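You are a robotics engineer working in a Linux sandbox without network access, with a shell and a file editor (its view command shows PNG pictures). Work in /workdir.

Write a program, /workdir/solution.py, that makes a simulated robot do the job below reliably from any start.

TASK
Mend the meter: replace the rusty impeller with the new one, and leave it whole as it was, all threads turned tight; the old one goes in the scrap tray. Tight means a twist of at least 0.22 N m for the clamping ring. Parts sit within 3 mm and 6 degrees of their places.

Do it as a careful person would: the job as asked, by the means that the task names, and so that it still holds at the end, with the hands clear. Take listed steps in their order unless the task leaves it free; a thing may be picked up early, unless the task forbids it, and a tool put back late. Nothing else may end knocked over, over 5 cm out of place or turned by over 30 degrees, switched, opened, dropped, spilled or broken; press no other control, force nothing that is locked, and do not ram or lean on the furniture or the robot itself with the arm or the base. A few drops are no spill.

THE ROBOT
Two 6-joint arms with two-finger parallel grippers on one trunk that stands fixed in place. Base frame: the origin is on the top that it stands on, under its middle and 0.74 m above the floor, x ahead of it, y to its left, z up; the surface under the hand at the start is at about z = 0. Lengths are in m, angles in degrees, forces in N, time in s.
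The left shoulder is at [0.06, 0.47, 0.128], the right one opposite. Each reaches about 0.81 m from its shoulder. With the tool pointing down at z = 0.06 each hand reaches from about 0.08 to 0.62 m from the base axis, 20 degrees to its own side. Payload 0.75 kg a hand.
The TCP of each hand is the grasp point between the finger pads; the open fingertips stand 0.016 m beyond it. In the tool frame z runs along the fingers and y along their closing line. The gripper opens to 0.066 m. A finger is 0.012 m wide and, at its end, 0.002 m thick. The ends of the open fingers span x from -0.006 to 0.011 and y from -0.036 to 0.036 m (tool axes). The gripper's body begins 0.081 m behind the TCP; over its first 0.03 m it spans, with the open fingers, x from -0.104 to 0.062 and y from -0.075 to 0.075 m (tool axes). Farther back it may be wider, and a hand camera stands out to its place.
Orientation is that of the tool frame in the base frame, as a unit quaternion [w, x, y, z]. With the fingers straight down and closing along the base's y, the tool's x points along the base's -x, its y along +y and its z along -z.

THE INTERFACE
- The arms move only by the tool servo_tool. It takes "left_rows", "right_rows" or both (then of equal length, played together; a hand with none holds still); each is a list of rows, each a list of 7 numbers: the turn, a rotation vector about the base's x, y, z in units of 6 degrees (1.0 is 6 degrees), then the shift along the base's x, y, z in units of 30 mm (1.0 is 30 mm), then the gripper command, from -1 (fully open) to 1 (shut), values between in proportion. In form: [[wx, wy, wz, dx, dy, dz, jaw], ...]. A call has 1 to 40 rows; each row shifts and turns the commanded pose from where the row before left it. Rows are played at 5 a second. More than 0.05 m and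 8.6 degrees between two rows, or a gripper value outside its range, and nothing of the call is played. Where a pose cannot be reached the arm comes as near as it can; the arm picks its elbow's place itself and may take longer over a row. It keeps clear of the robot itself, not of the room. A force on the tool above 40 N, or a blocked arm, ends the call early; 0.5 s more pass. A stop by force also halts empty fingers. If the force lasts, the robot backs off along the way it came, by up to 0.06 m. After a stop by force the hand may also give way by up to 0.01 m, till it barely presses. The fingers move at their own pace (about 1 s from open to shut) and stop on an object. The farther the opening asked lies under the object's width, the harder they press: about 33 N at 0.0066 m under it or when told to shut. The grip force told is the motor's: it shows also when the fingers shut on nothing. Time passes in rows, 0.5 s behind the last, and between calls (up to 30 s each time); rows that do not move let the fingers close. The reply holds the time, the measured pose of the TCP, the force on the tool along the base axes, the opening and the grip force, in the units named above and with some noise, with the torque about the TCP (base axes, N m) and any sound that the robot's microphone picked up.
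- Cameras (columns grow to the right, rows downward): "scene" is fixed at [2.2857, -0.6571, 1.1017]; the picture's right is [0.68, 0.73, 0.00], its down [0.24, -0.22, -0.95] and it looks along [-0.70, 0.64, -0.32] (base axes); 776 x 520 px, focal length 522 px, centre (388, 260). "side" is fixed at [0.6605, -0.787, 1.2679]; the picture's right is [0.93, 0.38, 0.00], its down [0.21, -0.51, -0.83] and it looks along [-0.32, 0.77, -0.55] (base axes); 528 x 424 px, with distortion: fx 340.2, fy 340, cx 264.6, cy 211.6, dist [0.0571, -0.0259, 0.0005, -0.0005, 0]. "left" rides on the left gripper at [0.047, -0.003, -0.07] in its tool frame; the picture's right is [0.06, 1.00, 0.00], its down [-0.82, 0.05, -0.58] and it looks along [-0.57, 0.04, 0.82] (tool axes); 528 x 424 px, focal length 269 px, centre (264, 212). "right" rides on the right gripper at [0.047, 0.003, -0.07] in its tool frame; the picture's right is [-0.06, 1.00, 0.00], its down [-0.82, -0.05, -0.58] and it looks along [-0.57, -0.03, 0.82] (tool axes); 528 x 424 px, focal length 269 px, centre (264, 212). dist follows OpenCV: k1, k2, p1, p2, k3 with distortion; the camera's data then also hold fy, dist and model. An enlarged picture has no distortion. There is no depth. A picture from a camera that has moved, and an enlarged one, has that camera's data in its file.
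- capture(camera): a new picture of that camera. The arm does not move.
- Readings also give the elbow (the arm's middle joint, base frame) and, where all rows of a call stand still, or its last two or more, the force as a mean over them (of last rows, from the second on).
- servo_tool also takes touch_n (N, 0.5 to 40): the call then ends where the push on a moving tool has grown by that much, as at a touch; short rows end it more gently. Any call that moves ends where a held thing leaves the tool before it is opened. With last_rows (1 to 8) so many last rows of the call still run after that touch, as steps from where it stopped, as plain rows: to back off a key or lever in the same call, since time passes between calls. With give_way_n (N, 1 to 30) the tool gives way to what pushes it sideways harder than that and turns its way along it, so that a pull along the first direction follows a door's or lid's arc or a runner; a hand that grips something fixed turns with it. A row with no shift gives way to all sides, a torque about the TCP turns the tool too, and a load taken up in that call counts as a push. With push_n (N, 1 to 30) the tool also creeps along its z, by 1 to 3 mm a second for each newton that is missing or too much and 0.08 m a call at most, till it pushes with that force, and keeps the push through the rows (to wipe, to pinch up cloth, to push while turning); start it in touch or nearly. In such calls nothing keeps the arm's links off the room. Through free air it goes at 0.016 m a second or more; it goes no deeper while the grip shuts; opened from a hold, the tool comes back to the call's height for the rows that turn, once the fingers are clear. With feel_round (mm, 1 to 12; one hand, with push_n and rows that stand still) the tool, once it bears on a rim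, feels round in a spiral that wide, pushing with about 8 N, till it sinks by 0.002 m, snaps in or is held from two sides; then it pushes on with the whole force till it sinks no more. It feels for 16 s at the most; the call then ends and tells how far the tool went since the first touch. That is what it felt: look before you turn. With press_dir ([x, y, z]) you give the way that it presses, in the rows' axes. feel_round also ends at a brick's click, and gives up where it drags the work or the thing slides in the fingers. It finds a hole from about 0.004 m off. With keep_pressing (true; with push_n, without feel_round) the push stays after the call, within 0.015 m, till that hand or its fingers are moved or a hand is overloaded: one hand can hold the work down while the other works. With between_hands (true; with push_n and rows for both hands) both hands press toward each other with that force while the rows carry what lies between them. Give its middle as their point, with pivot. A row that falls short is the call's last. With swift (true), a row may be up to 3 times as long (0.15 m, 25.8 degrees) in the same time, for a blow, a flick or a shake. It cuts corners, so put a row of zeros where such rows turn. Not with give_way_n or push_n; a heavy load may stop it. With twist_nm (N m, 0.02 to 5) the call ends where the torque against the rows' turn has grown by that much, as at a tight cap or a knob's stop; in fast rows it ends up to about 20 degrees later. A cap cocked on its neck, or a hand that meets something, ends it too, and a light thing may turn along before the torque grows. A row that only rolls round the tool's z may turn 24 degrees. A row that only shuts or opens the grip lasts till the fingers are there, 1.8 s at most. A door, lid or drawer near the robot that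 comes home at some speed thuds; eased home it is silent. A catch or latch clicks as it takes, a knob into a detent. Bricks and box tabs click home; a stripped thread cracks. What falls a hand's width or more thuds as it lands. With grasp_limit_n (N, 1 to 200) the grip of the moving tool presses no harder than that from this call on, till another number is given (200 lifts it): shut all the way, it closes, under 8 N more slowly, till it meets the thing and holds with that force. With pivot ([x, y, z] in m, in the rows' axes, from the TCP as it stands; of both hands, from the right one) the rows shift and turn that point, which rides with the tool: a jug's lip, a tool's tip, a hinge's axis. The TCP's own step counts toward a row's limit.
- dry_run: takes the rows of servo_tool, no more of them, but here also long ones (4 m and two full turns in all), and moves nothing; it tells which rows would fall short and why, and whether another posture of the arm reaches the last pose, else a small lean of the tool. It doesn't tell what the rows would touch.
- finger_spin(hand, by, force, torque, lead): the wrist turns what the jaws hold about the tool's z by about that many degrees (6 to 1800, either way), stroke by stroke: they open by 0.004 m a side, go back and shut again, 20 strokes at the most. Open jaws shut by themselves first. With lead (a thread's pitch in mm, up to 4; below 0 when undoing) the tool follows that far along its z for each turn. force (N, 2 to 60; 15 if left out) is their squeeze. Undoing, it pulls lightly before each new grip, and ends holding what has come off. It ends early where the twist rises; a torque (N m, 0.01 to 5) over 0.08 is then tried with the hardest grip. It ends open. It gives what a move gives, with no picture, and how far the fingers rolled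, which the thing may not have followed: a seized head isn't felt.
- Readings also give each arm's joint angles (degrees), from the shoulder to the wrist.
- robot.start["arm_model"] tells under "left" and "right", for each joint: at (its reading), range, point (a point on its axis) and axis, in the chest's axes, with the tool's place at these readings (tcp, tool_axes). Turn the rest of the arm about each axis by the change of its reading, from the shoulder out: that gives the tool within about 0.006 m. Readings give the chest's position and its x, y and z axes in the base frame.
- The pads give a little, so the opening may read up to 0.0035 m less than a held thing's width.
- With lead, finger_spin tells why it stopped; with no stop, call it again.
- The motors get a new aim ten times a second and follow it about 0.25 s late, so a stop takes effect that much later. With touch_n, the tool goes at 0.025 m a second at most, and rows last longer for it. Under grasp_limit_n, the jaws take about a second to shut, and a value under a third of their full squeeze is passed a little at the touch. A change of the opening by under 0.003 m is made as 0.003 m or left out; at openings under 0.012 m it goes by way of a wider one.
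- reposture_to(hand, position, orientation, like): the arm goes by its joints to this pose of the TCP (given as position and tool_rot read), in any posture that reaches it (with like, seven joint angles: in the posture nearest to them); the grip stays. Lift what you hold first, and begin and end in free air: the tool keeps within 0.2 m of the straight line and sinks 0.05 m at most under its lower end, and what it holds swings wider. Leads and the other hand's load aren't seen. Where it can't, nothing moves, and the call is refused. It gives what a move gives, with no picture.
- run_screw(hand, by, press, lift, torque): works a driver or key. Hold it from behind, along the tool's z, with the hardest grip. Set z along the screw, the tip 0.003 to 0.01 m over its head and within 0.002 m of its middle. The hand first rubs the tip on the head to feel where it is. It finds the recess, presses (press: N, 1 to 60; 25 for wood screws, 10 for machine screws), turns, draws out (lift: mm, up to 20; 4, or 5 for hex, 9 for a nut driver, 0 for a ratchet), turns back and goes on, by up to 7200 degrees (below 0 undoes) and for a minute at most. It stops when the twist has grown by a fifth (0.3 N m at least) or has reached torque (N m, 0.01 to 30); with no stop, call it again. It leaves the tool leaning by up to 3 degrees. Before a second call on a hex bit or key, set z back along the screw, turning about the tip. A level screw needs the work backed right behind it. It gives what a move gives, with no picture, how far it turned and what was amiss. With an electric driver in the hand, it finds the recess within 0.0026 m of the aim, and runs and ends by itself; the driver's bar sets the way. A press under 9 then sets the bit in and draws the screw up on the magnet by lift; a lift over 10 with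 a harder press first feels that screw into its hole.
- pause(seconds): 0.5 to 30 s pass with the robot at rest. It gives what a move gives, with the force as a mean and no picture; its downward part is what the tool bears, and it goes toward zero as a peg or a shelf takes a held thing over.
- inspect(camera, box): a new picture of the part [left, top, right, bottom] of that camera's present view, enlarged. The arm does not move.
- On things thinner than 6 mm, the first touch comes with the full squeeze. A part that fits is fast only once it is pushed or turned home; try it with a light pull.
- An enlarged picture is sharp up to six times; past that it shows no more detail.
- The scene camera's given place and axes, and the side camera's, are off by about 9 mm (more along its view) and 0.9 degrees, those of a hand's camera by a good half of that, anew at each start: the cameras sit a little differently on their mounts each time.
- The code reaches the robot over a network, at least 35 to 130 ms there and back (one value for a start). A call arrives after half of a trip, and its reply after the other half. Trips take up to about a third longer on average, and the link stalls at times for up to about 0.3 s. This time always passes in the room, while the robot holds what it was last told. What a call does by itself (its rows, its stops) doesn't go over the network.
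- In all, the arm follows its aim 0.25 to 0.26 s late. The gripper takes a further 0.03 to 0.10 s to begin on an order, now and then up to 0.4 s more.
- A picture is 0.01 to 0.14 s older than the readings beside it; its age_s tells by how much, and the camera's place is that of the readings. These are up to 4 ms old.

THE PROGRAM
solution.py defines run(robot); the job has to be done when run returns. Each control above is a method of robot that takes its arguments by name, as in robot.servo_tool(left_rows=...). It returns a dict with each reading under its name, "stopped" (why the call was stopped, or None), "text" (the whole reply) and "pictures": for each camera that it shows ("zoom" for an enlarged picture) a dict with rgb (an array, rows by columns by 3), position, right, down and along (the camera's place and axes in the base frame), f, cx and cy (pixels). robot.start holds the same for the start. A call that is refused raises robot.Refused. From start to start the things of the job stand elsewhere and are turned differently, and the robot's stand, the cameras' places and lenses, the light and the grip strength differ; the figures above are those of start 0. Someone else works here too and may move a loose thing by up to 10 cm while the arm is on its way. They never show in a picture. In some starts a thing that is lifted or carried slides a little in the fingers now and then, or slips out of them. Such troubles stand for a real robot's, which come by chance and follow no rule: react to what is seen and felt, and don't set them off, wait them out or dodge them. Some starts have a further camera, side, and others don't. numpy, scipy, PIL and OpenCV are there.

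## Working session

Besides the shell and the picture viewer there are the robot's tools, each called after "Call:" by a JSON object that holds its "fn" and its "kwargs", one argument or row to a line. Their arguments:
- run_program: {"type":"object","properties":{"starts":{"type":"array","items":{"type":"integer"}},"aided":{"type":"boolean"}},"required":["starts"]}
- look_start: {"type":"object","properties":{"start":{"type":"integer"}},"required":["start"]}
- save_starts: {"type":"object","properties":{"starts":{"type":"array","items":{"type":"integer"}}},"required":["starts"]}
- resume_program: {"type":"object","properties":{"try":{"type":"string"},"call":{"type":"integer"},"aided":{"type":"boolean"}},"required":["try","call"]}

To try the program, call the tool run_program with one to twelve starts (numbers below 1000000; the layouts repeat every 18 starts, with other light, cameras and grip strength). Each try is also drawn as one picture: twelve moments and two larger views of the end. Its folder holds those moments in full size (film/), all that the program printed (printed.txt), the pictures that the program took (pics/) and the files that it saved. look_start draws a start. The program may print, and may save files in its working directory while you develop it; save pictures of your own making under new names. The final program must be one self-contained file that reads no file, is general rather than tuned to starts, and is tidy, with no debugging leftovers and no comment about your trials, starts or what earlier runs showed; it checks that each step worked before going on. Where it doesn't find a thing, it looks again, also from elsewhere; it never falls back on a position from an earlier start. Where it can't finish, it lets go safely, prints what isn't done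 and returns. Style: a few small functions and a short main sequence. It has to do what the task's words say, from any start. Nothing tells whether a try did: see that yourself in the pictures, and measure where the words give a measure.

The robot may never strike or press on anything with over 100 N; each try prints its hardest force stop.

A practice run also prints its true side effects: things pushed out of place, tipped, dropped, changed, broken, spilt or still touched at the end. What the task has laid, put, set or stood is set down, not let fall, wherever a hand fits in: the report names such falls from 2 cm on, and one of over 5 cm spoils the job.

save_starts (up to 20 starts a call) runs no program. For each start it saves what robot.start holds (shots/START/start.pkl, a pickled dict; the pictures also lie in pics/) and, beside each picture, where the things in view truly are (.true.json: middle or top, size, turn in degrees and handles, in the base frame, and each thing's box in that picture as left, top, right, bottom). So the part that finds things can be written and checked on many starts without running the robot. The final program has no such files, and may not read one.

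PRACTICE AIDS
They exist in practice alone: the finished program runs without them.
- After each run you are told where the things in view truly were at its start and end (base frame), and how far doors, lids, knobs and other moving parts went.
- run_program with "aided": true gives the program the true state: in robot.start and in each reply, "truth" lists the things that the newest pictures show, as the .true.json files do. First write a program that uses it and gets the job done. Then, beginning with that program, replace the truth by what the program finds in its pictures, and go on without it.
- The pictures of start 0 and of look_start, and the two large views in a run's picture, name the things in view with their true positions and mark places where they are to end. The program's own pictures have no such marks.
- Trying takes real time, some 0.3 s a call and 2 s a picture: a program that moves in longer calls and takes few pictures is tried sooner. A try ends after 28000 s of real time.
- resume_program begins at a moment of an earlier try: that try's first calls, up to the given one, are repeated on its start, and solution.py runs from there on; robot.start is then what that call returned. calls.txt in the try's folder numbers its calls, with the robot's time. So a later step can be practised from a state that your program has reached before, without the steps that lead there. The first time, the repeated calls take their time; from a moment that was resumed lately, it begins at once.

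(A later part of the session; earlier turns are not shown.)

```bash
cd /workdir; cat src/30_bench.py src/35_parts.py
```

```text
# ----------------------------------------------------- the bench and its grain

WOOD_TINT = np.array([0.18, -0.33])
BOLTS = np.array([[x, y, 13.7] for x in (-97.5, 97.5) for y in (-37.85, 37.85)]) * MM


def tint_of(rgb):
    """Log brightness, and the log ratios of red and of blue to green."""
    logs = np.log(blur(rgb, 0.8) + 4)
    return logs[..., 1], logs[..., [0, 2]] - logs[..., 1:2]


def wood_tint(views):
    """The commonest tint of what lies bright and close under a camera."""
    tints = []
    for view in views:
        light, tint = (part[:130:4, ::4] for part in tint_of(view.rgb))
        tints.append(tint[light > np.median(light) - 0.1])
    tints = np.vstack(tints)
    counts, red, blue = np.histogram2d(*tints.T, bins=80, range=[[-0.8, 1.2], [-1.3, 0.7]])
    i, j = np.unravel_index(blur(counts, 1).argmax(), counts.shape)
    return tints[norm(tints - [red[i:i + 2].mean(), blue[j:j + 2].mean()]) < 0.08].mean(axis=0)


def balance(view, wood):
    """Give the view brightness and tint relative to the wood, and a mask of the wood."""
    light, tint = tint_of(view.rgb)
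    alike = (norm(tint - wood) < 0.1) & (light > np.log(60))
    level = np.median(light[alike]) if alike.sum() > 2000 else np.log(165)
    view.light, view.tint = light - level, tint - wood + WOOD_TINT
    glare = (view.rgb[..., 0] > 248) & (view.tint[..., 1] < -0.13) & (view.tint[..., 1] > -0.45)
    view.wood = (((norm(tint - wood) < 0.14) | glare) & (view.light > -0.6)).astype(np.uint8)


def grain_features(view):
    """Spots in the grain, as pixels and descriptors, found in a view from straight above."""
    height = view.pose.p[2]
    middle = view.on_plane(view.centre - [0, 20], 0.0)[0]
    points = grid(middle, 1.15 * height, height / 280)
    wood = cv2.erode(cv2.morphologyEx(view.wood & view.clear, cv2.MORPH_OPEN, disc(4)), disc(3))
    mask = view.sample(wood.astype(np.float32), points).round()
    grey = np.log(view.sample(view.rgb.mean(axis=2, dtype=np.float32), points) + 4)
    detail = (grey - blur(grey * mask, 8) / (blur(mask, 8) + 1e-3)) * mask
    image = np.clip(128 + 1300 * detail, 0, 255).astype(np.uint8)
    finder = cv2.SIFT_create(1500, 3, 0.02, 10, 1.6, True)
    spots, descriptors = finder.detectAndCompute(image, cv2.erode(mask.astype(np.uint8), disc(4)))
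    if len(spots) < 12:
        return None
    places = points[0, 0] + np.c_[[spot.pt for spot in spots], np.zeros(len(spots))] * height / 280
    return view.pixels(places), descriptors


def match_grain(one, other, slack):
    """Pixels of the same spots in two views, or None."""
    (pixels, descriptors), (other_pixels, other_descriptors) = one.grain, other.grain
    pairs = cv2.BFMatcher().knnMatch(descriptors, other_descriptors, k=2)
    pairs = np.array([(a.queryIdx, a.trainIdx) for a, b in pairs if a.distance < 0.8 * b.distance], int)
    if len(pairs) < 12:
        return None
    here, there = pixels[pairs[:, 0]], other_pixels[pairs[:, 1]]
    close = norm(one.on_plane(here, 0.0) - other.on_plane(there, 0.0)) < slack
    here, there = here[close], there[close]
    if len(here) < 12:
        return None
    agree = cv2.findHomography(here, there, cv2.RANSAC, 1.2)[1]
    if agree is None or agree.sum() < 12:
        return None
    chosen = np.flatnonzero(agree)
    chosen = chosen[::1 + len(chosen) // 100]
    return here[chosen], there[chosen]


def find_bolts(view, meter, slack):
    """The bolts of the meter's base plate that show clearly, and their pixels."""
    found = []
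    for bolt in BOLTS:
        place = meter.place(bolt)
        points = grid(place, slack + 8 * MM, 0.25 * MM, place[2])
        seen = view.sample(view.clear.astype(np.float32), points) > 0.99
        grey = view.sample(view.rgb.mean(axis=2, dtype=np.float32), points)
        relief = cv2.morphologyEx(grey, cv2.MORPH_TOPHAT, np.ones((45, 45)))
        inner = np.where(norm(points - place) < slack, blur(relief, 8), 0)
        row, column = np.unravel_index(inner.argmax(), inner.shape)
        away = norm(points - points[row, column])
        head, around = away < 2.5 * MM, (away > 5.5 * MM) & (away < 7.5 * MM)
        bright, dark = np.median(grey[head]), np.median(grey[around])
        if not seen[away < 7.5 * MM].all() or bright < 1.5 * dark + 10:
            continue
        blob = grey > (bright + dark) / 2
        if blob[around].mean() < 0.03 and 30 < blob[away < 5.5 * MM].sum() / 16 < 75:
            found.append((bolt, view.pixels(points[blob & (away < 5.5 * MM)].mean(axis=0))))
    return found


def adjust(free, factors, rounds=8):
    """Move the poses of the free things till the factors, (things, misfit), agree."""
    slots = {id(thing): slice(6 * i, 6 * i + 6) for i, thing in enumerate(free)}
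    for step in range(rounds):
        normal, slope = np.zeros((6 * len(free),) * 2), np.zeros(6 * len(free))
        for things, misfit, robust in factors:
            poses = [thing.pose for thing in things]
            error = misfit(*poses)
            weights = 1 / (1 + (error / max(0.5, 8 / 2 ** step)) ** 2) / 0.3 ** 2 if robust else 1
            moving = [(i, slots[id(thing)]) for i, thing in enumerate(things) if id(thing) in slots]
            rates = [np.array([misfit(*poses[:i], poses[i].nudged(nudge), *poses[i + 1:]) - error
                               for nudge in 1e-6 * np.eye(6)]) / 1e-6 for i, _ in moving]
            for (_, rows), rate in zip(moving, rates):
                slope[rows] += (rate * weights) @ error
                for (_, columns), other in zip(moving, rates):
                    normal[rows, columns] += (rate * weights) @ other.T
        change = np.linalg.solve(normal, -slope)
        for thing in free:
            thing.pose = thing.pose.nudged(change[slots[id(thing)]])
    return np.linalg.inv(normal)


def near(thing, sigmas):
    """A factor that holds a thing near its present pose."""
    start = thing.pose
    return [thing], lambda pose: start.step_to(pose) / sigmas, False


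def grain_factor(one, other, here, there):
    return [one, other], lambda a, b: (other.pixels(one.on_plane(here, 0.0, a), b) - there).ravel(), True


def bolt_factor(view, meter, bolt, pixel):
    return [view, meter], lambda camera, pose: view.pixels(pose.place(bolt), camera) - pixel, True


class Bench:
    """The located views of the bench, and the pose of the meter on it."""

    def __init__(self):
        self.views = []
        self.pose = None

    def link(self, view, slack, count=5):
        """Keep a view; return grain factors between it and the earlier views most like it."""
        def unlike(other):
            spots = [each.on_plane(each.centre - [0, 110], 0.0)[0] for each in (view, other)]
            return apart(*spots) + 0.7 * abs(view.pose.p[2] - other.pose.p[2])

        factors = []
        view.grain = grain_features(view)
        for other in sorted(self.views, key=unlike)[:3 * count] if view.grain else []:
            match = match_grain(view, other, slack)
            if match:
                factors.append(grain_factor(view, other, *match))
            if len(factors) == count:
                break
        if view.grain and (factors or not self.views):
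            self.views.append(view)
        return factors

    def bolt_factors(self, view, slack):
        return [bolt_factor(view, self, *found) for found in find_bolts(view, self.pose, slack)] if self.pose else []


# ------------------------------------------------------------------ the parts

COLOURS = {
    "blue": lambda light, red, blue: (red < -0.12) & (blue > 0.22),
    "red": lambda light, red, blue: (red > 0.8) & (blue > -0.4),
    "white": lambda light, red, blue: (abs(red) < 0.1) & (abs(blue) < 0.15) & (light > -0.45),
    "slate": lambda light, red, blue: (abs(red) < 0.12) & (blue > -0.08) & (blue < 0.25) & (light < -0.15),
    "brass": lambda light, red, blue: blue < -0.17 - 2.3 * abs(red),
    "rust": lambda light, red, blue: (red > 0.33) & (red < 0.8) & (blue > -0.2 - 1.1 * red) & (light < -0.25),
}


def coloured(view, colour):
    return COLOURS[colour](view.light, view.tint[..., 0], view.tint[..., 1]).astype(np.float32)


def rim(radius, z, count=40):
    """Short strokes, as pairs of points, round a circle."""
    points = circle(radius, z, count)
    return np.stack([points, points + np.cross(UP, points) / radius], axis=1)


def vanes(radius, top, thickness):
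    """Short strokes along the upper and outer edges of seven vanes."""
    one = [[[r, side * thickness / 2, top], [r + 1, side * thickness / 2, top]]
           for r in np.linspace(7, radius - 1, 4) for side in (-1, 1)]
    one += [[[radius, -0.5, top], [radius, 0.5, top]]] * 2
    return np.vstack([np.array(one) @ turn(k * 2 * np.pi / 7 * UP).T for k in range(7)])


class Part:
    """A round part. Its own origin is the point on its axis where the TCP grips it.

    Sizes are given in mm over the part's foot: `drums` (radius, bottom, top) fill
    it out, `edges` show in pictures, and the circle `face` has its colour. In the
    meter its foot goes in at the height `entry` and comes to rest at `seat`.
    """

    def __init__(self, name, colour, drums, edges, face, grip, entry, seat, opening):
        self.name, self.colour = name, colour
        self.drums = (np.array(drums) - [0, grip, grip]) * MM
        self.edges = (np.vstack(edges) - grip * UP) * MM
        self.face = (circle(*face, 24) - grip * UP) * MM
        self.width = 2 * self.drums[-1, 0]
        self.grip, self.opening = grip * MM, opening * MM
        self.entry, self.seat = (entry + grip) * MM, (seat + grip) * MM
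        self.vaned = "impeller" in name
        self.pose, self.dial, self.misses = None, None, []

    def shows(self, points, eye):
        """Which of the part's own points its drums leave in sight of an eye."""
        seen = np.ones(len(points), bool)
        for radius, bottom, top in self.drums:
            for z in np.linspace(bottom, top, 6):
                share = (z - points[:, 2:]) / (eye[2] - points[:, 2:])
                seen &= (share[:, 0] < 0.004) | (norm((points + share * (eye - points))[:, :2]) > radius - 0.1 * MM)
        return seen


def make_parts():
    def impeller(name, colour):
        edges = [rim(5.5, 50, 28), rim(5.9, 43, 16), vanes(17.8, 15.5, 1.6)]
        return Part(name, colour, [(4, 16, 34), (5.5, 34, 50)], edges, (3, 50), 52, 66, 28, 32)

    hood_edges = [rim(27.4, 54), rim(20.6, 54), rim(32.1, 28), rim(32.3, 0)]
    register_edges = [rim(22.6, 26, 60), rim(23.8, 0, 60)]
    ring_edges = [rim(28, 16, 60), rim(16, 16), rim(28.8, 0, 60)]
    plate_edges = [rim(10.2, 28), rim(21.9, 8, 60), rim(21.9, 0, 60)]
    return [Part("hood", "blue", [(32.1, 0, 28), (27.4, 28, 54)], hood_edges, (24, 54), 50, 100, 50, 66),
            Part("register", "white", [(23.6, 0, 25)], register_edges, (20.5, 26), 23, 84, 74, 66),
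            Part("ring", "brass", [(28.5, 0, 15)], ring_edges, (22, 16), 19, 84, 58, 66),
            Part("plate", "slate", [(21.9, 0, 8), (11, 8, 27)], plate_edges, (7, 28), 32, 78, 56, 44),
            impeller("rusty impeller", "rust"), impeller("new impeller", "white")]


def slopes(view, sigma):
    """The products of the picture's slopes across and down, summed over its colours."""
    logs = np.log(blur(view.rgb, sigma) + 12) * sigma
    down, across = np.gradient(logs, axis=(0, 1))
    return np.dstack([(across * across).sum(axis=2), (across * down).sum(axis=2), (down * down).sum(axis=2)])


def likeness(view, part, guess, steps, images):
    """How well the picture shows the part at each of many steps from a pose: edges, colour."""
    spins = Rotation.from_rotvec(steps[:, 3:] * [1, 1, 0]) * Rotation.from_rotvec(steps[:, 3:] * UP)
    axes = guess.R @ spins.as_matrix()

    def placed(points):
        return guess.place(steps[:, :3])[:, None] + points @ axes.transpose(0, 2, 1)

    edges = part.edges[part.shows(part.edges[:, 0], guess.inverse().place(view.pose.p))]
    starts = placed(edges[:, 0])
    along = view.pixels(placed(edges[:, 1])) - view.pixels(starts)
    x, y = np.moveaxis(along / (norm(along)[..., None] + 1e-9), -1, 0)
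    xx, xy, yy = np.moveaxis(view.sample(images[0], starts), -1, 0)
    across = np.sqrt(abs(y * y * xx - 2 * x * y * xy + x * x * yy))
    lengthwise = np.sqrt(abs(x * x * xx + 2 * x * y * xy + y * y * yy))
    strength = (across - lengthwise) / (across + lengthwise + 0.05)
    scores = []
    for values, points in (strength, starts), (view.sample(images[1], placed(part.face)), placed(part.face)):
        clear = view.sample(view.clear, points)
        scores.append((values * clear).sum(axis=1) / np.maximum(clear.sum(axis=1), 0.3 * clear.shape[1]))
    return np.array(scores)


def fit_part(view, part, guess, shift, lean=(0, 0)):
    """The part's pose near a guess, or None if the picture does not show it there.

    It is sought within `shift` (mm) along the guess's axes and `lean` (degrees) about them.
    """
    spread = np.r_[np.array(shift) * MM, np.array(lean) * DEG, np.pi / 7 * part.vaned]
    random = np.random.default_rng(0)
    colour = blur(coloured(view, part.colour), 1.5)
    steps, kept = random.uniform(-1, 1, (3000, 6)) * spread, np.zeros((1, 6))
    for sigma, shrink in (2.5, 0.2), (2.0, 0.12), (1.5, 0.07), (1.0, 0.04), (1.0, 0.02), (1.0, 0.01):
        steps = np.vstack([kept, steps])
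        edges, face = likeness(view, part, guess, steps, (slopes(view, sigma), colour))
        order = np.argsort(0.01 * norm(steps[:, :5] / (spread[:5] + 1e-9)) ** 2 - edges - 0.3 * face)
        kept = steps[order[:int(4 + 200 * shrink)]]
        steps = kept[random.integers(len(kept), size=1200)] + random.normal(size=(1200, 6)) * spread * shrink
    part.likeness = edges[order[0]], face[order[0]]
    if edges[order[0]] < 0.25 or face[order[0]] < 0.4:
        return None
    best = kept[0]
    pose = guess @ Pose(best[:3], turn(best[3:] * [1, 1, 0]))
    return pose if part.dial is None else pose @ upright([0, 0], yaw=dial_turn(read_dial(view, pose), part.dial))


def read_dial(view, pose):
    """The print on the register's dial, ring by ring, as Fourier terms."""
    rings = np.array([circle(radius * MM, 3 * MM, 720) for radius in range(4, 18)])
    return np.fft.rfft(view.sample(view.light, pose.place(rings)))[:, 1:]


def dial_turn(dial, first):
    agreement = np.fft.irfft(np.r_[0, (dial * first.conj()).sum(axis=0)])
    return wrap(agreement.argmax() * 2 * np.pi / len(agreement))
```

```bash
cd /workdir; cat src/40_arm.py
```

```text
# ------------------------------------------------------------------- the arms

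JOINTS = [0, 1, 3, 4, 5, 6]
FRICTION_LAG = np.array([0.1, 0.66, 0.58, 0.0, 0.0, 0.0]) * DEG
HAND_LENGTH = 0.2
REACH = 0.594
WRIST_RANGE = 150 * DEG
STIFFNESS = np.array([190.0, 150.0, 127.0, 20.0, 20.0, 15.0])
ERROR_SPREAD = np.r_[np.full(6, 3 * DEG), np.repeat([1.5 * MM, 0.4 * DEG, 4 * MM, 0.6 * DEG], 3)]
ERROR_NOISE = np.repeat([0.5 * MM, 0.12 * DEG], 3)


class Chain:
    """The kinematics of one arm."""

    def __init__(self, model, chest):
        self.at = np.radians(model["at"])[JOINTS]
        self.points = np.array(model["point"])[JOINTS] + chest
        self.axes = np.array(model["axis"])[JOINTS]
        self.axes /= norm(self.axes)[:, None]
        tool_axes = Rotation.from_matrix(np.transpose(model["tool_axes"])).as_matrix()
        self.tool = Pose(model["tcp"] + chest, tool_axes)
        self.shoulder = self.points[1]

    def forward(self, joints):
        """The tool's pose and its Jacobian."""
        link, axes, points = upright([0, 0]), [], []
        for axis, point, spin in zip(self.axes, self.points, turn(self.axes * (joints - self.at)[:, None])):
            axes.append(link.R @ axis)
            points.append(link.place(point))
            link = link @ Pose(point - spin @ point, spin)
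        tool = link @ self.tool
        return tool, np.vstack([np.cross(axes, tool.p - np.array(points)).T, np.transpose(axes)])

    def inverse(self, pose, joints):
        for _ in range(30):
            tool, jacobian = self.forward(joints)
            change = np.linalg.solve(jacobian, tool.step_to(pose))
            joints = joints + change / max(1, abs(change).max() / 0.5)
            if abs(change).max() < 1e-4:
                return joints
        raise Trouble("a place lies out of the arm's reach")

    def bearing(self, xy):
        return np.arctan2(xy[1] - self.shoulder[1], xy[0] - self.shoulder[0])

    def overreach(self, point):
        """How far a place lies beyond where the tool can point down; below zero within."""
        return apart(point, self.shoulder) - np.sqrt(REACH ** 2 - (point[2] + HAND_LENGTH - self.shoulder[2]) ** 2)


class Arm:
    """One arm with its gripper and camera. Its poses are true ones, not readings."""

    def __init__(self, robot, name, bench):
        self.robot, self.name, self.bench = robot, name, bench
        self.chain = Chain(robot.start["arm_model"][name], np.array(robot.start["chest position"]))
        self.side = np.sign(self.chain.shoulder[1])
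        self.friction = np.array([FRICTION_LAG, FRICTION_LAG])
        self.views, self.model, self.residue = [], np.zeros(len(ERROR_SPREAD)), np.zeros(6)
        self.jaw, self.part, self.hold, self.sounds = -1.0, None, None, []
        self.read(robot.start)
        self.command = pointing_down(self.told.p, self.told.p[2] + 0.01, self.told.yaw)
        self.mount = self.told_mount = self.told.inverse() @ View(robot.start["pictures"][name]).told
        self.wood = WOOD_TINT

    def read(self, reply):
        w, x, y, z = reply[self.name + "_tool_rot"]
        self.told = Pose(np.array(reply[self.name + "_position"]), Rotation.from_quat([x, y, z, w]).as_matrix())
        self.joints = self.chain.inverse(self.told, np.radians(reply[self.name + "_joint angles"])[JOINTS])
        self.opening = reply[self.name + "_grip_width"]
        self.force = np.array(reply[self.name + "_force"])
        self.twist = reply[self.name + "_moment"][2]
        self.stopped = reply.get("stopped")
        self.sounds.append(reply.get("heard") or "")

    def error_terms(self, joints):
        """How offsets of the joints, of the tool and of the arm's foot displace the tool."""
        tool, jacobian = self.chain.forward(joints)
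        foot = np.eye(6)
        foot[:3, 3:] = np.cross(np.eye(3), tool.p - self.chain.shoulder).T
        return np.hstack([jacobian, np.kron(np.eye(2), tool.R), foot]) * ERROR_SPREAD

    def learn(self, views):
        """Refit the model of the readings' error, with more views that have been located."""
        self.views += views
        terms = np.vstack([view.terms / ERROR_NOISE[:, None] for view in self.views])
        errors = np.array([view.tool.step_to(view.pose @ self.mount.inverse()) for view in self.views])
        self.model = np.linalg.solve(terms.T @ terms + np.eye(len(self.model)), terms.T @ (errors / ERROR_NOISE).ravel())
        self.residue = errors[-1] - self.views[-1].terms @ self.model

    def error(self, joints):
        away = joints - self.views[-1].joints if self.views else 0
        closeness = np.exp(-norm(away / np.array([0.4, 0.4, 0.6, 0.4, 0.8, 2.0])) ** 2)
        return self.error_terms(joints) @ self.model + closeness * self.residue

    @property
    def pose(self):
        return self.told.nudged(self.error(self.joints))

    def picture(self):
        """A picture from the hand, posed by the error model."""
        view = View(self.robot.capture(camera=self.name)["pictures"][self.name])
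        view.joints, view.terms = self.joints, self.error_terms(self.joints)
        view.tool = view.told @ self.told_mount.inverse()
        self.develop(view)
        return view

    def develop(self, view):
        view.pose = view.tool.nudged(self.error(view.joints)) @ self.mount
        view.clear = 1 - finger_shadow(view, self.mount, self.opening)
        balance(view, self.wood)

    def look(self):
        """A picture from the hand, located on the bench; it tells the arm where it is."""
        view = self.picture()
        factors = self.bench.link(view, 0.03) + self.bench.bolt_factors(view, 6 * MM)
        if factors:
            adjust([view], factors + [near(view, np.repeat([4 * MM, 1.5 * DEG], 3))])
            self.learn([view])
        whole = copy.copy(view)
        view.rgb = view.light = view.tint = view.wood = view.clear = None
        return whole

    def joints_for(self, pose, joints):
        for _ in range(2):
            told = pose.nudged(-self.error(joints))
            back = max(self.chain.overreach(told.p), 0) * heading(self.chain.bearing(told.p))
            joints = self.chain.inverse(Pose(told.p - back, told.R), joints)
        return joints

    def wrist(self, pose):
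        """How far the wrist is rolled from its middle at a pose."""
        return wrap(pose.yaw - self.chain.bearing(pose.p))

    def path(self, target, speed):
        """Joint angles, one set a row, along a straight way that the wrist can roll."""
        start = self.pose
        rolls = [self.wrist(pose) + self.chain.bearing(pose.p) for pose in (start, target)]
        roll = (rolls[1] - rolls[0]) * UP
        lean = turn_vector(turn(-roll) @ target.R @ start.R.T)
        lean = lean * (norm(lean) > 0.4 * DEG)
        count = int(np.ceil(max(norm(target.p - start.p) / (0.2 * speed), (norm(roll) + norm(lean)) / (7 * DEG), 1)))
        path = [self.joints]
        for share in np.arange(1, count + 1) / count:
            pose = Pose(start.p + share * (target.p - start.p), turn(share * roll) @ turn(share * lean) @ start.R)
            path.append(self.joints_for(pose, path[-1]))
        return path

    def play(self, aims, **options):
        """Send joint aims as rows; the first is the aim that the arm already has."""
        sag = self.chain.inverse(self.command, self.joints) - aims[0]
        poses = [self.command]
        for before, after in zip(aims, aims[1:]):
            step = self.chain.forward(before)[0].step_to(self.chain.forward(after)[0])
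            count = 1 + int(max(norm(step[:3]) / 0.045, norm(step[3:]) / (8.2 * DEG)))
            poses += [self.chain.forward(aim + sag)[0] for aim in np.linspace(before, after, count + 1)[1:]]
        for first in range(0, len(poses) - 1, 40):
            batch = poses[first:first + 41]
            rows = [self.row(before, after) for before, after in zip(batch, batch[1:])]
            self.read(self.robot.servo_tool(**{self.name + "_rows": rows}, **options))
            self.command = self.told if self.stopped else batch[-1]
            if self.stopped and "torque grew" in self.stopped:
                return
            if self.stopped:
                raise Mishap(f"the {self.name} hand {self.stopped}")

    def row(self, before, after):
        step = before.step_to(after)
        return [*(step[3:] / (6 * DEG)).tolist(), *(step[:3] / 0.03).tolist(), self.jaw]

    def fits_at(self, pose):
        """Whether the hand can stand at a pose without meeting the robot itself."""
        told = self.chain.forward(self.joints_for(pose, self.path(pose, 1.0)[-1]))[0]
        reply = self.robot.dry_run(**{self.name + "_rows": [self.row(self.command, told)]})
        return "no clear posture" not in reply["text"]

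    def bend(self, force):
        """How far the aims of the arm's big joints lead them while the wrist pushes with a force."""
        tool, jacobian = self.chain.forward(self.joints)
        wrench = np.r_[force, np.cross(force, HAND_LENGTH * tool.R[:, 2])]
        return jacobian.T @ wrench / STIFFNESS * (FRICTION_LAG > 0)

    @property
    def aim(self):
        return self.joints + self.bend(-self.force)

    def glide(self, target, speed=0.15):
        """One straight move, with each joint's aim leading it by the friction last felt."""
        path = self.path(target, speed)
        lag, aims = self.aim - self.joints, [self.aim]
        for before, after in zip(path, path[1:]):
            lag = np.clip(lag + 6 * (after - before), -self.friction[0], self.friction[1])
            aims.append(after + lag)
        self.play(aims)
        late_motion = self.joints - path[0] if len(path) < 4 else path[-1] - path[-3]
        for friction, way in zip(self.friction, (-1, 1)):
            felt = np.clip(way * (self.aim - self.joints), 0.25 * FRICTION_LAG, 1.8 * FRICTION_LAG)
            np.copyto(friction, felt, where=way * late_motion > 0.15 * DEG)

    def descend(self, target):
        """Come down on a pose in ever shorter steps, each correcting the one before."""
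        height = self.pose.p[2] - target.p[2]
        while height > 7 * MM:
            step = min(height / 2, 0.015)
            height -= step
            self.glide(target.raised(height), 2.6 * step)
        self.glide(target, 0.02)

    def rise(self, z):
        """Go straight up to a height, slowly at first, and stand the tool upright there."""
        start = self.pose
        if z - start.p[2] > 0.03:
            self.glide(start.raised(0.02), 0.04)
        if z - start.p[2] > 4 * MM:
            self.glide(pointing_down(start.p, z, start.yaw), 0.12)

    def press(self, force):
        """Bear down with a force, the joints' friction included."""
        self.play(np.linspace(self.aim, self.joints + self.bend(-force * UP), 3))

    def roll(self, angle, step=8 * DEG, **options):
        """Turn the wrist alone; above zero is anticlockwise from above."""
        count = int(np.ceil(abs(angle) / step))
        sense = np.sign(self.chain.forward(self.joints)[1][5, 5])
        self.play(np.linspace(self.aim, self.aim + sense * angle * np.eye(6)[5], count + 1), **options)

    def set_opening(self, opening):
        jaw = float(1 - 2 * opening / FULL_OPENING)
        if jaw != self.jaw:
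            self.jaw = jaw
            self.play([self.joints] * 3)

    def holds(self, part):
        return self.jaw == 1 and abs(self.opening - part.width) < 4 * MM
```

```bash
cd /workdir; cat src/50_survey.py
```

```text
# ------------------------------------------------------- what is where on the bench

CELL = 3 * MM
CELLS = grid((0.15, 0.0), 0.51, CELL)
HIGH = 0.32
TRUNK_RADIUS = 0.06
METER_SIZE = np.array([0.215, 0.096])
TRAY_SIZE = np.array([0.13, 0.11])
GRIPPER_OUTLINE = np.array([[x, y, 0] for x in (-0.104, -0.05, 0, 0.065) for y in (-0.075, 0, 0.075)])


def chart(views, mask_of, z):
    """Each cell of the bench, raised to z: 1 where the views show a mask, -1 where not, 0 if unseen."""
    votes = weights = 0
    for view in views:
        weight = view.sample(view.clear.astype(np.float32), CELLS + z * UP) / norm(CELLS - view.pose.p) ** 4
        votes = votes + weight * (2 * view.sample(mask_of(view).astype(np.float32), CELLS + z * UP) - 1)
        weights = weights + weight
    return (votes / (weights + 0.5)).astype(np.float32)


def contrast(votes, inside, around):
    """How much more the votes say yes inside a shape than around it, from -1 to 1."""
    return cv2.filter2D(votes, -1, inside / inside.sum() - around / around.sum()) / 2


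def in_box(points, pose, size):
    return (abs(pose.inverse().place(points)[..., :2]) < size / 2).all(axis=-1)


def find_box(votes, size, weight=1.0):
    """The pose of the box of a given size that the votes show best, or None."""
    patch, best = grid((0, 0), 45 * CELL, CELL), (0.35, None)
    for yaw in np.arange(0, np.pi, 3 * DEG):
        inside, wider = (in_box(patch, upright([0, 0], yaw=yaw), size + margin) for margin in (0, 0.03))
        scores = weight * contrast(votes, inside, wider & ~inside)
        if scores.max() > best[0]:
            best = scores.max(), upright(CELLS.reshape(-1, 3)[scores.argmax()], yaw=yaw)
    return best[1]


def find_meter(views):
    blue = blur(chart(views, lambda view: coloured(view, "blue"), 0.08) > 0, 8)
    return find_box(-chart(views, lambda view: view.wood, 0.012), METER_SIZE, np.minimum(blue / 0.2, 1))


def find_tray(views):
    return find_box(chart(views, lambda view: coloured(view, "red"), 0.015), TRAY_SIZE)


def distance_from(mask):
    return cv2.distanceTransform((~mask).astype(np.uint8), cv2.DIST_L2, 5) * CELL


def at_cells(values, points):
    column, row = np.moveaxis(np.clip((points - CELLS[0, 0])[..., :2] / CELL, 0, len(CELLS) - 1).round().astype(int), -1, 0)
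    return values[row, column]


class Shop:
    """The arms, the parts, and what is known of the bench."""

    def __init__(self, robot):
        self.bench = Bench()
        self.arms = [Arm(robot, name, self.bench) for name in ("left", "right")]
        self.parts = make_parts()
        self.tray = None
        self.room = norm(CELLS) - TRUNK_RADIUS
        self.blocked = []

    def seat(self, part):
        return self.bench.pose.raised(part.seat)

    def in_meter(self, part):
        return apart(part.pose.p, self.bench.pose.p) < 0.01

    def map_room(self, views):
        """Note how far each cell is from the bench's edges and from whatever else may be tall."""
        wood = np.any([chart([view], lambda each: cv2.erode(each.wood, disc(1)), 0.0) > 0.5 for view in views], axis=0)
        low = in_box(CELLS, self.bench.pose, METER_SIZE + 0.06) | in_box(CELLS, self.tray, TRAY_SIZE + 0.05)
        self.room = distance_from(cv2.morphologyEx((~wood & ~low).astype(np.uint8), cv2.MORPH_OPEN, disc(8)) > 0)

    def sightings(self, views, part, count=3):
        """The likeliest places of a part that stands on the bench: its colour, with wood all round."""
        radius, z = (17 * MM, 14 * MM) if part.vaned else (part.drums[0, 0], part.drums[0, 2] + part.grip)
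        away = norm(grid((0, 0), 18 * CELL, CELL))
        inside, around = away < radius, (away > radius + 10 * MM) & (away < radius + 25 * MM)
        known = in_box(CELLS, self.bench.pose, METER_SIZE + 0.01) | in_box(CELLS, self.tray, TRAY_SIZE + 0.01)
        known |= norm(CELLS) < TRUNK_RADIUS
        stuff = (1 - chart(views, lambda view: view.wood, z)) / 2 * ~known
        colour = (1 + chart(views, lambda view: coloured(view, part.colour), z)) / 2 * stuff
        filled = cv2.filter2D(colour, -1, inside / inside.sum())
        scores = np.minimum(filled, 0.45 + 0.1 * filled) - cv2.filter2D(2 * colour + stuff / 2, -1, around / around.sum())
        places = []
        while len(places) < count and scores.max() > 0.1:
            places.append(upright(CELLS.reshape(-1, 3)[scores.argmax()], part.grip, part.pose.yaw if part.pose else 0))
            scores[apart(CELLS, places[-1].p) < 0.04] = 0
        return places

    def choose_sighting(self, part, views):
        """Note where a part seems to stand, looking from elsewhere till it shows in someone's reach."""
        for seen in self.outlooks(views):
            for place in self.sightings(seen, part):
                if self.arm_for(place.raised(0.06)) and all(apart(place.p, miss) > 0.015 for miss in part.misses):
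                    part.pose = place
                    return
        raise Trouble(f"the {part.name} is nowhere to be seen")

    def free_spot(self, part, arms):
        """A place on bare bench, near the meter and in easy reach of the given arms."""
        meter = self.bench.pose
        others = [other.pose.p for other in self.parts if other is not part and other.pose] + self.blocked
        way = np.min([at_cells(self.room, CELLS + share * (meter.p - CELLS)) for share in np.linspace(0, 0.8, 9)], axis=0)
        spare = [self.room - 0.11, way - 0.08, apart(CELLS, meter.p) - 0.12,
                 distance_from(in_box(CELLS, meter, METER_SIZE)) - 0.055,
                 distance_from(in_box(CELLS, self.tray, TRAY_SIZE)) - 0.055]
        spare += [apart(CELLS, place) - 0.085 for place in others]
        for arm in arms:
            spare += [0.55 - apart(CELLS, arm.chain.shoulder), apart(CELLS, arm.chain.shoulder) - 0.23]
        spare = np.min(spare, axis=0)
        best = (np.minimum(spare, 0.03) - 0.05 * apart(CELLS, meter.p)).argmax()
        if spare.flat[best] < -0.02:
            raise Trouble(f"there is no free place for the {part.name}")
        return upright(CELLS.reshape(-1, 3)[best], part.grip, part.pose.yaw)

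    def grip_for(self, arm, *places):
        """A pose of the hand on a part that keeps the gripper off tall things at all the part's places."""
        def cost(hand):
            room, roll = at_cells(self.room, hand.place(GRIPPER_OUTLINE)), abs(arm.wrist(hand))
            return np.maximum(0.03 - room, 0).sum() + 0.01 * roll + (roll > WRIST_RANGE)

        def fits(hand):
            inward = hand.p * [1, 1, 0] / norm(hand.p[:2])
            return norm(hand.p[:2]) > 0.2 or arm.fits_at(Pose(hand.p - 0.01 * (inward + UP), hand.R))

        grips = [pointing_down((0, 0), 0, yaw) for yaw in np.arange(0, 360, 15) * DEG]
        for grip in sorted(grips, key=lambda grip: sum(cost(place @ grip) for place in places)):
            if all(fits(place @ grip) for place in places):
                return grip
        raise Trouble("the hand does not fit in beside the robot's trunk")

    def arm_for(self, *poses):
        """The arm that reaches all the poses best, or None."""
        arm = min(self.arms, key=lambda arm: max(arm.chain.overreach(pose.p) for pose in poses))
        return arm if max(arm.chain.overreach(pose.p) for pose in poses) < -0.012 else None

    def roomy(self, point):
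        """The nearest place where a hand can roll freely."""
        if at_cells(self.room, point) > 0.115:
            return point
        return CELLS.reshape(-1, 3)[np.where(self.room > 0.125, apart(CELLS, point), 9).argmin()]

    def travel(self, arm, target, height):
        """Take a hand to a pose by way of a height that clears the things on the bench."""
        def far(one, other):
            return apart(one.p, other.p) > 0.015 or abs(arm.wrist(one) - arm.wrist(other)) > 10 * DEG

        if far(arm.pose, target):
            arm.rise(height)
            start, z = arm.pose, max(height, arm.pose.p[2])
            for place, yaw in (self.roomy(start.p), start.yaw), (self.roomy(target.p), target.yaw), (target.p, target.yaw):
                if far(arm.pose, pointing_down(place, z, yaw)):
                    arm.glide(pointing_down(place, z, yaw))
        arm.glide(target, 0.12)

    def make_way(self, working=None):
        """Park every arm but the working one high up on its own side."""
        for arm in self.arms:
            place = (0.3, 0.45 * arm.side)
            if arm is not working and apart(arm.pose.p, place) > 0.03:
                self.travel(arm, pointing_down(place, HIGH, arm.chain.bearing(place)), HIGH)

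    def sweep(self, arm, place, z):
        """Six pictures all round from one place."""
        way = 1 if arm.wrist(arm.pose) < 0 else -1
        self.travel(arm, pointing_down(place, z, arm.chain.bearing(place) - way * WRIST_RANGE), z)
        views = [arm.picture()]
        for _ in range(5):
            arm.roll(way * 60 * DEG)
            views.append(arm.picture())
        return views

    def outlooks(self, views):
        """The given views of the bench, and then ever more of them from other places."""
        yield views
        for x, y in (0.34, 0.16), (0.34, -0.16), (0.16, 0.26), (0.16, -0.26):
            arm = self.arms[y < 0]
            self.make_way(arm)
            views = views + self.sweep(arm, (x, y), HIGH)
            yield views


def calibrate(shop):
    """Look round with both hands and fit their cameras; return the views and their factors."""
    for arm in shop.arms:
        arm.rise(HIGH)
        arm.glide(pointing_down((0.22, 0.22 * arm.side), HIGH, arm.pose.yaw))
    sweeps = [shop.sweep(arm, arm.pose.p, HIGH) for arm in shop.arms]
    factors = []
    for arm, views in zip(shop.arms, sweeps):
        arm.wood, arm.mount = wood_tint(views), calibrate_mount(views, arm.mount)
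        for view in views:
            arm.develop(view)
            factors += shop.bench.link(view, 0.1) + [near(view, np.repeat([6 * MM, 6 * DEG], 3))]
    adjust(sweeps[0] + sweeps[1], factors)
    for arm, views in zip(shop.arms, sweeps):
        arm.learn(views)
    return sweeps[0] + sweeps[1], factors


def measure_meter(shop, views, factors):
    """Fix the meter's pose, and the scale of the map, on the bolts of its base plate."""
    bench = shop.bench
    arm = shop.arm_for(bench.pose.raised(0.13))
    if arm is None:
        raise Trouble("the meter is out of reach")
    shop.make_way(arm)
    close, bolts = [], []
    for z, across in (0.22, 90), (0.22, -90), (0.17, 90), (0.17, -90), (0.2, 0), (0.2, 180):
        pose = pointing_down(bench.pose.p, z, bench.pose.yaw + across * DEG)
        roll = np.clip(arm.wrist(pose), -WRIST_RANGE, WRIST_RANGE)
        shop.travel(arm, pointing_down(pose.p, z, arm.chain.bearing(pose.p) + roll), z)
        close.append(arm.picture())
        links = bench.link(close[-1], 0.04) + [near(close[-1], np.repeat([6 * MM, 3 * DEG], 3))]
        adjust(close[-1:], links)
        arm.learn(close[-1:])
        factors, bolts = factors + links, bolts + bench.bolt_factors(close[-1], 14 * MM)
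        if len(bolts) >= 6:
            break
    else:
        raise Trouble("the bolts of the meter's base plate do not show")
    adjust(views + close + [bench], factors + bolts + [near(bench, [0.05, 0.05, 1e-5, 1e-5, 1e-5, 0.3])])
    for arm in shop.arms:
        arm.learn([])


def survey(shop):
    """Find the meter, the scrap tray and the new impeller."""
    views, factors = calibrate(shop)
    for seen in shop.outlooks(views):
        meter, shop.tray = find_meter(seen), find_tray(seen)
        if meter and shop.tray:
            break
    else:
        raise Trouble("the meter or the scrap tray is nowhere to be seen")
    shop.bench.pose = meter
    shop.map_room(seen)
    measure_meter(shop, views, factors)
    for part in shop.parts[:-1]:
        part.pose = shop.seat(part)
    shop.choose_sighting(shop.parts[-1], seen)
```

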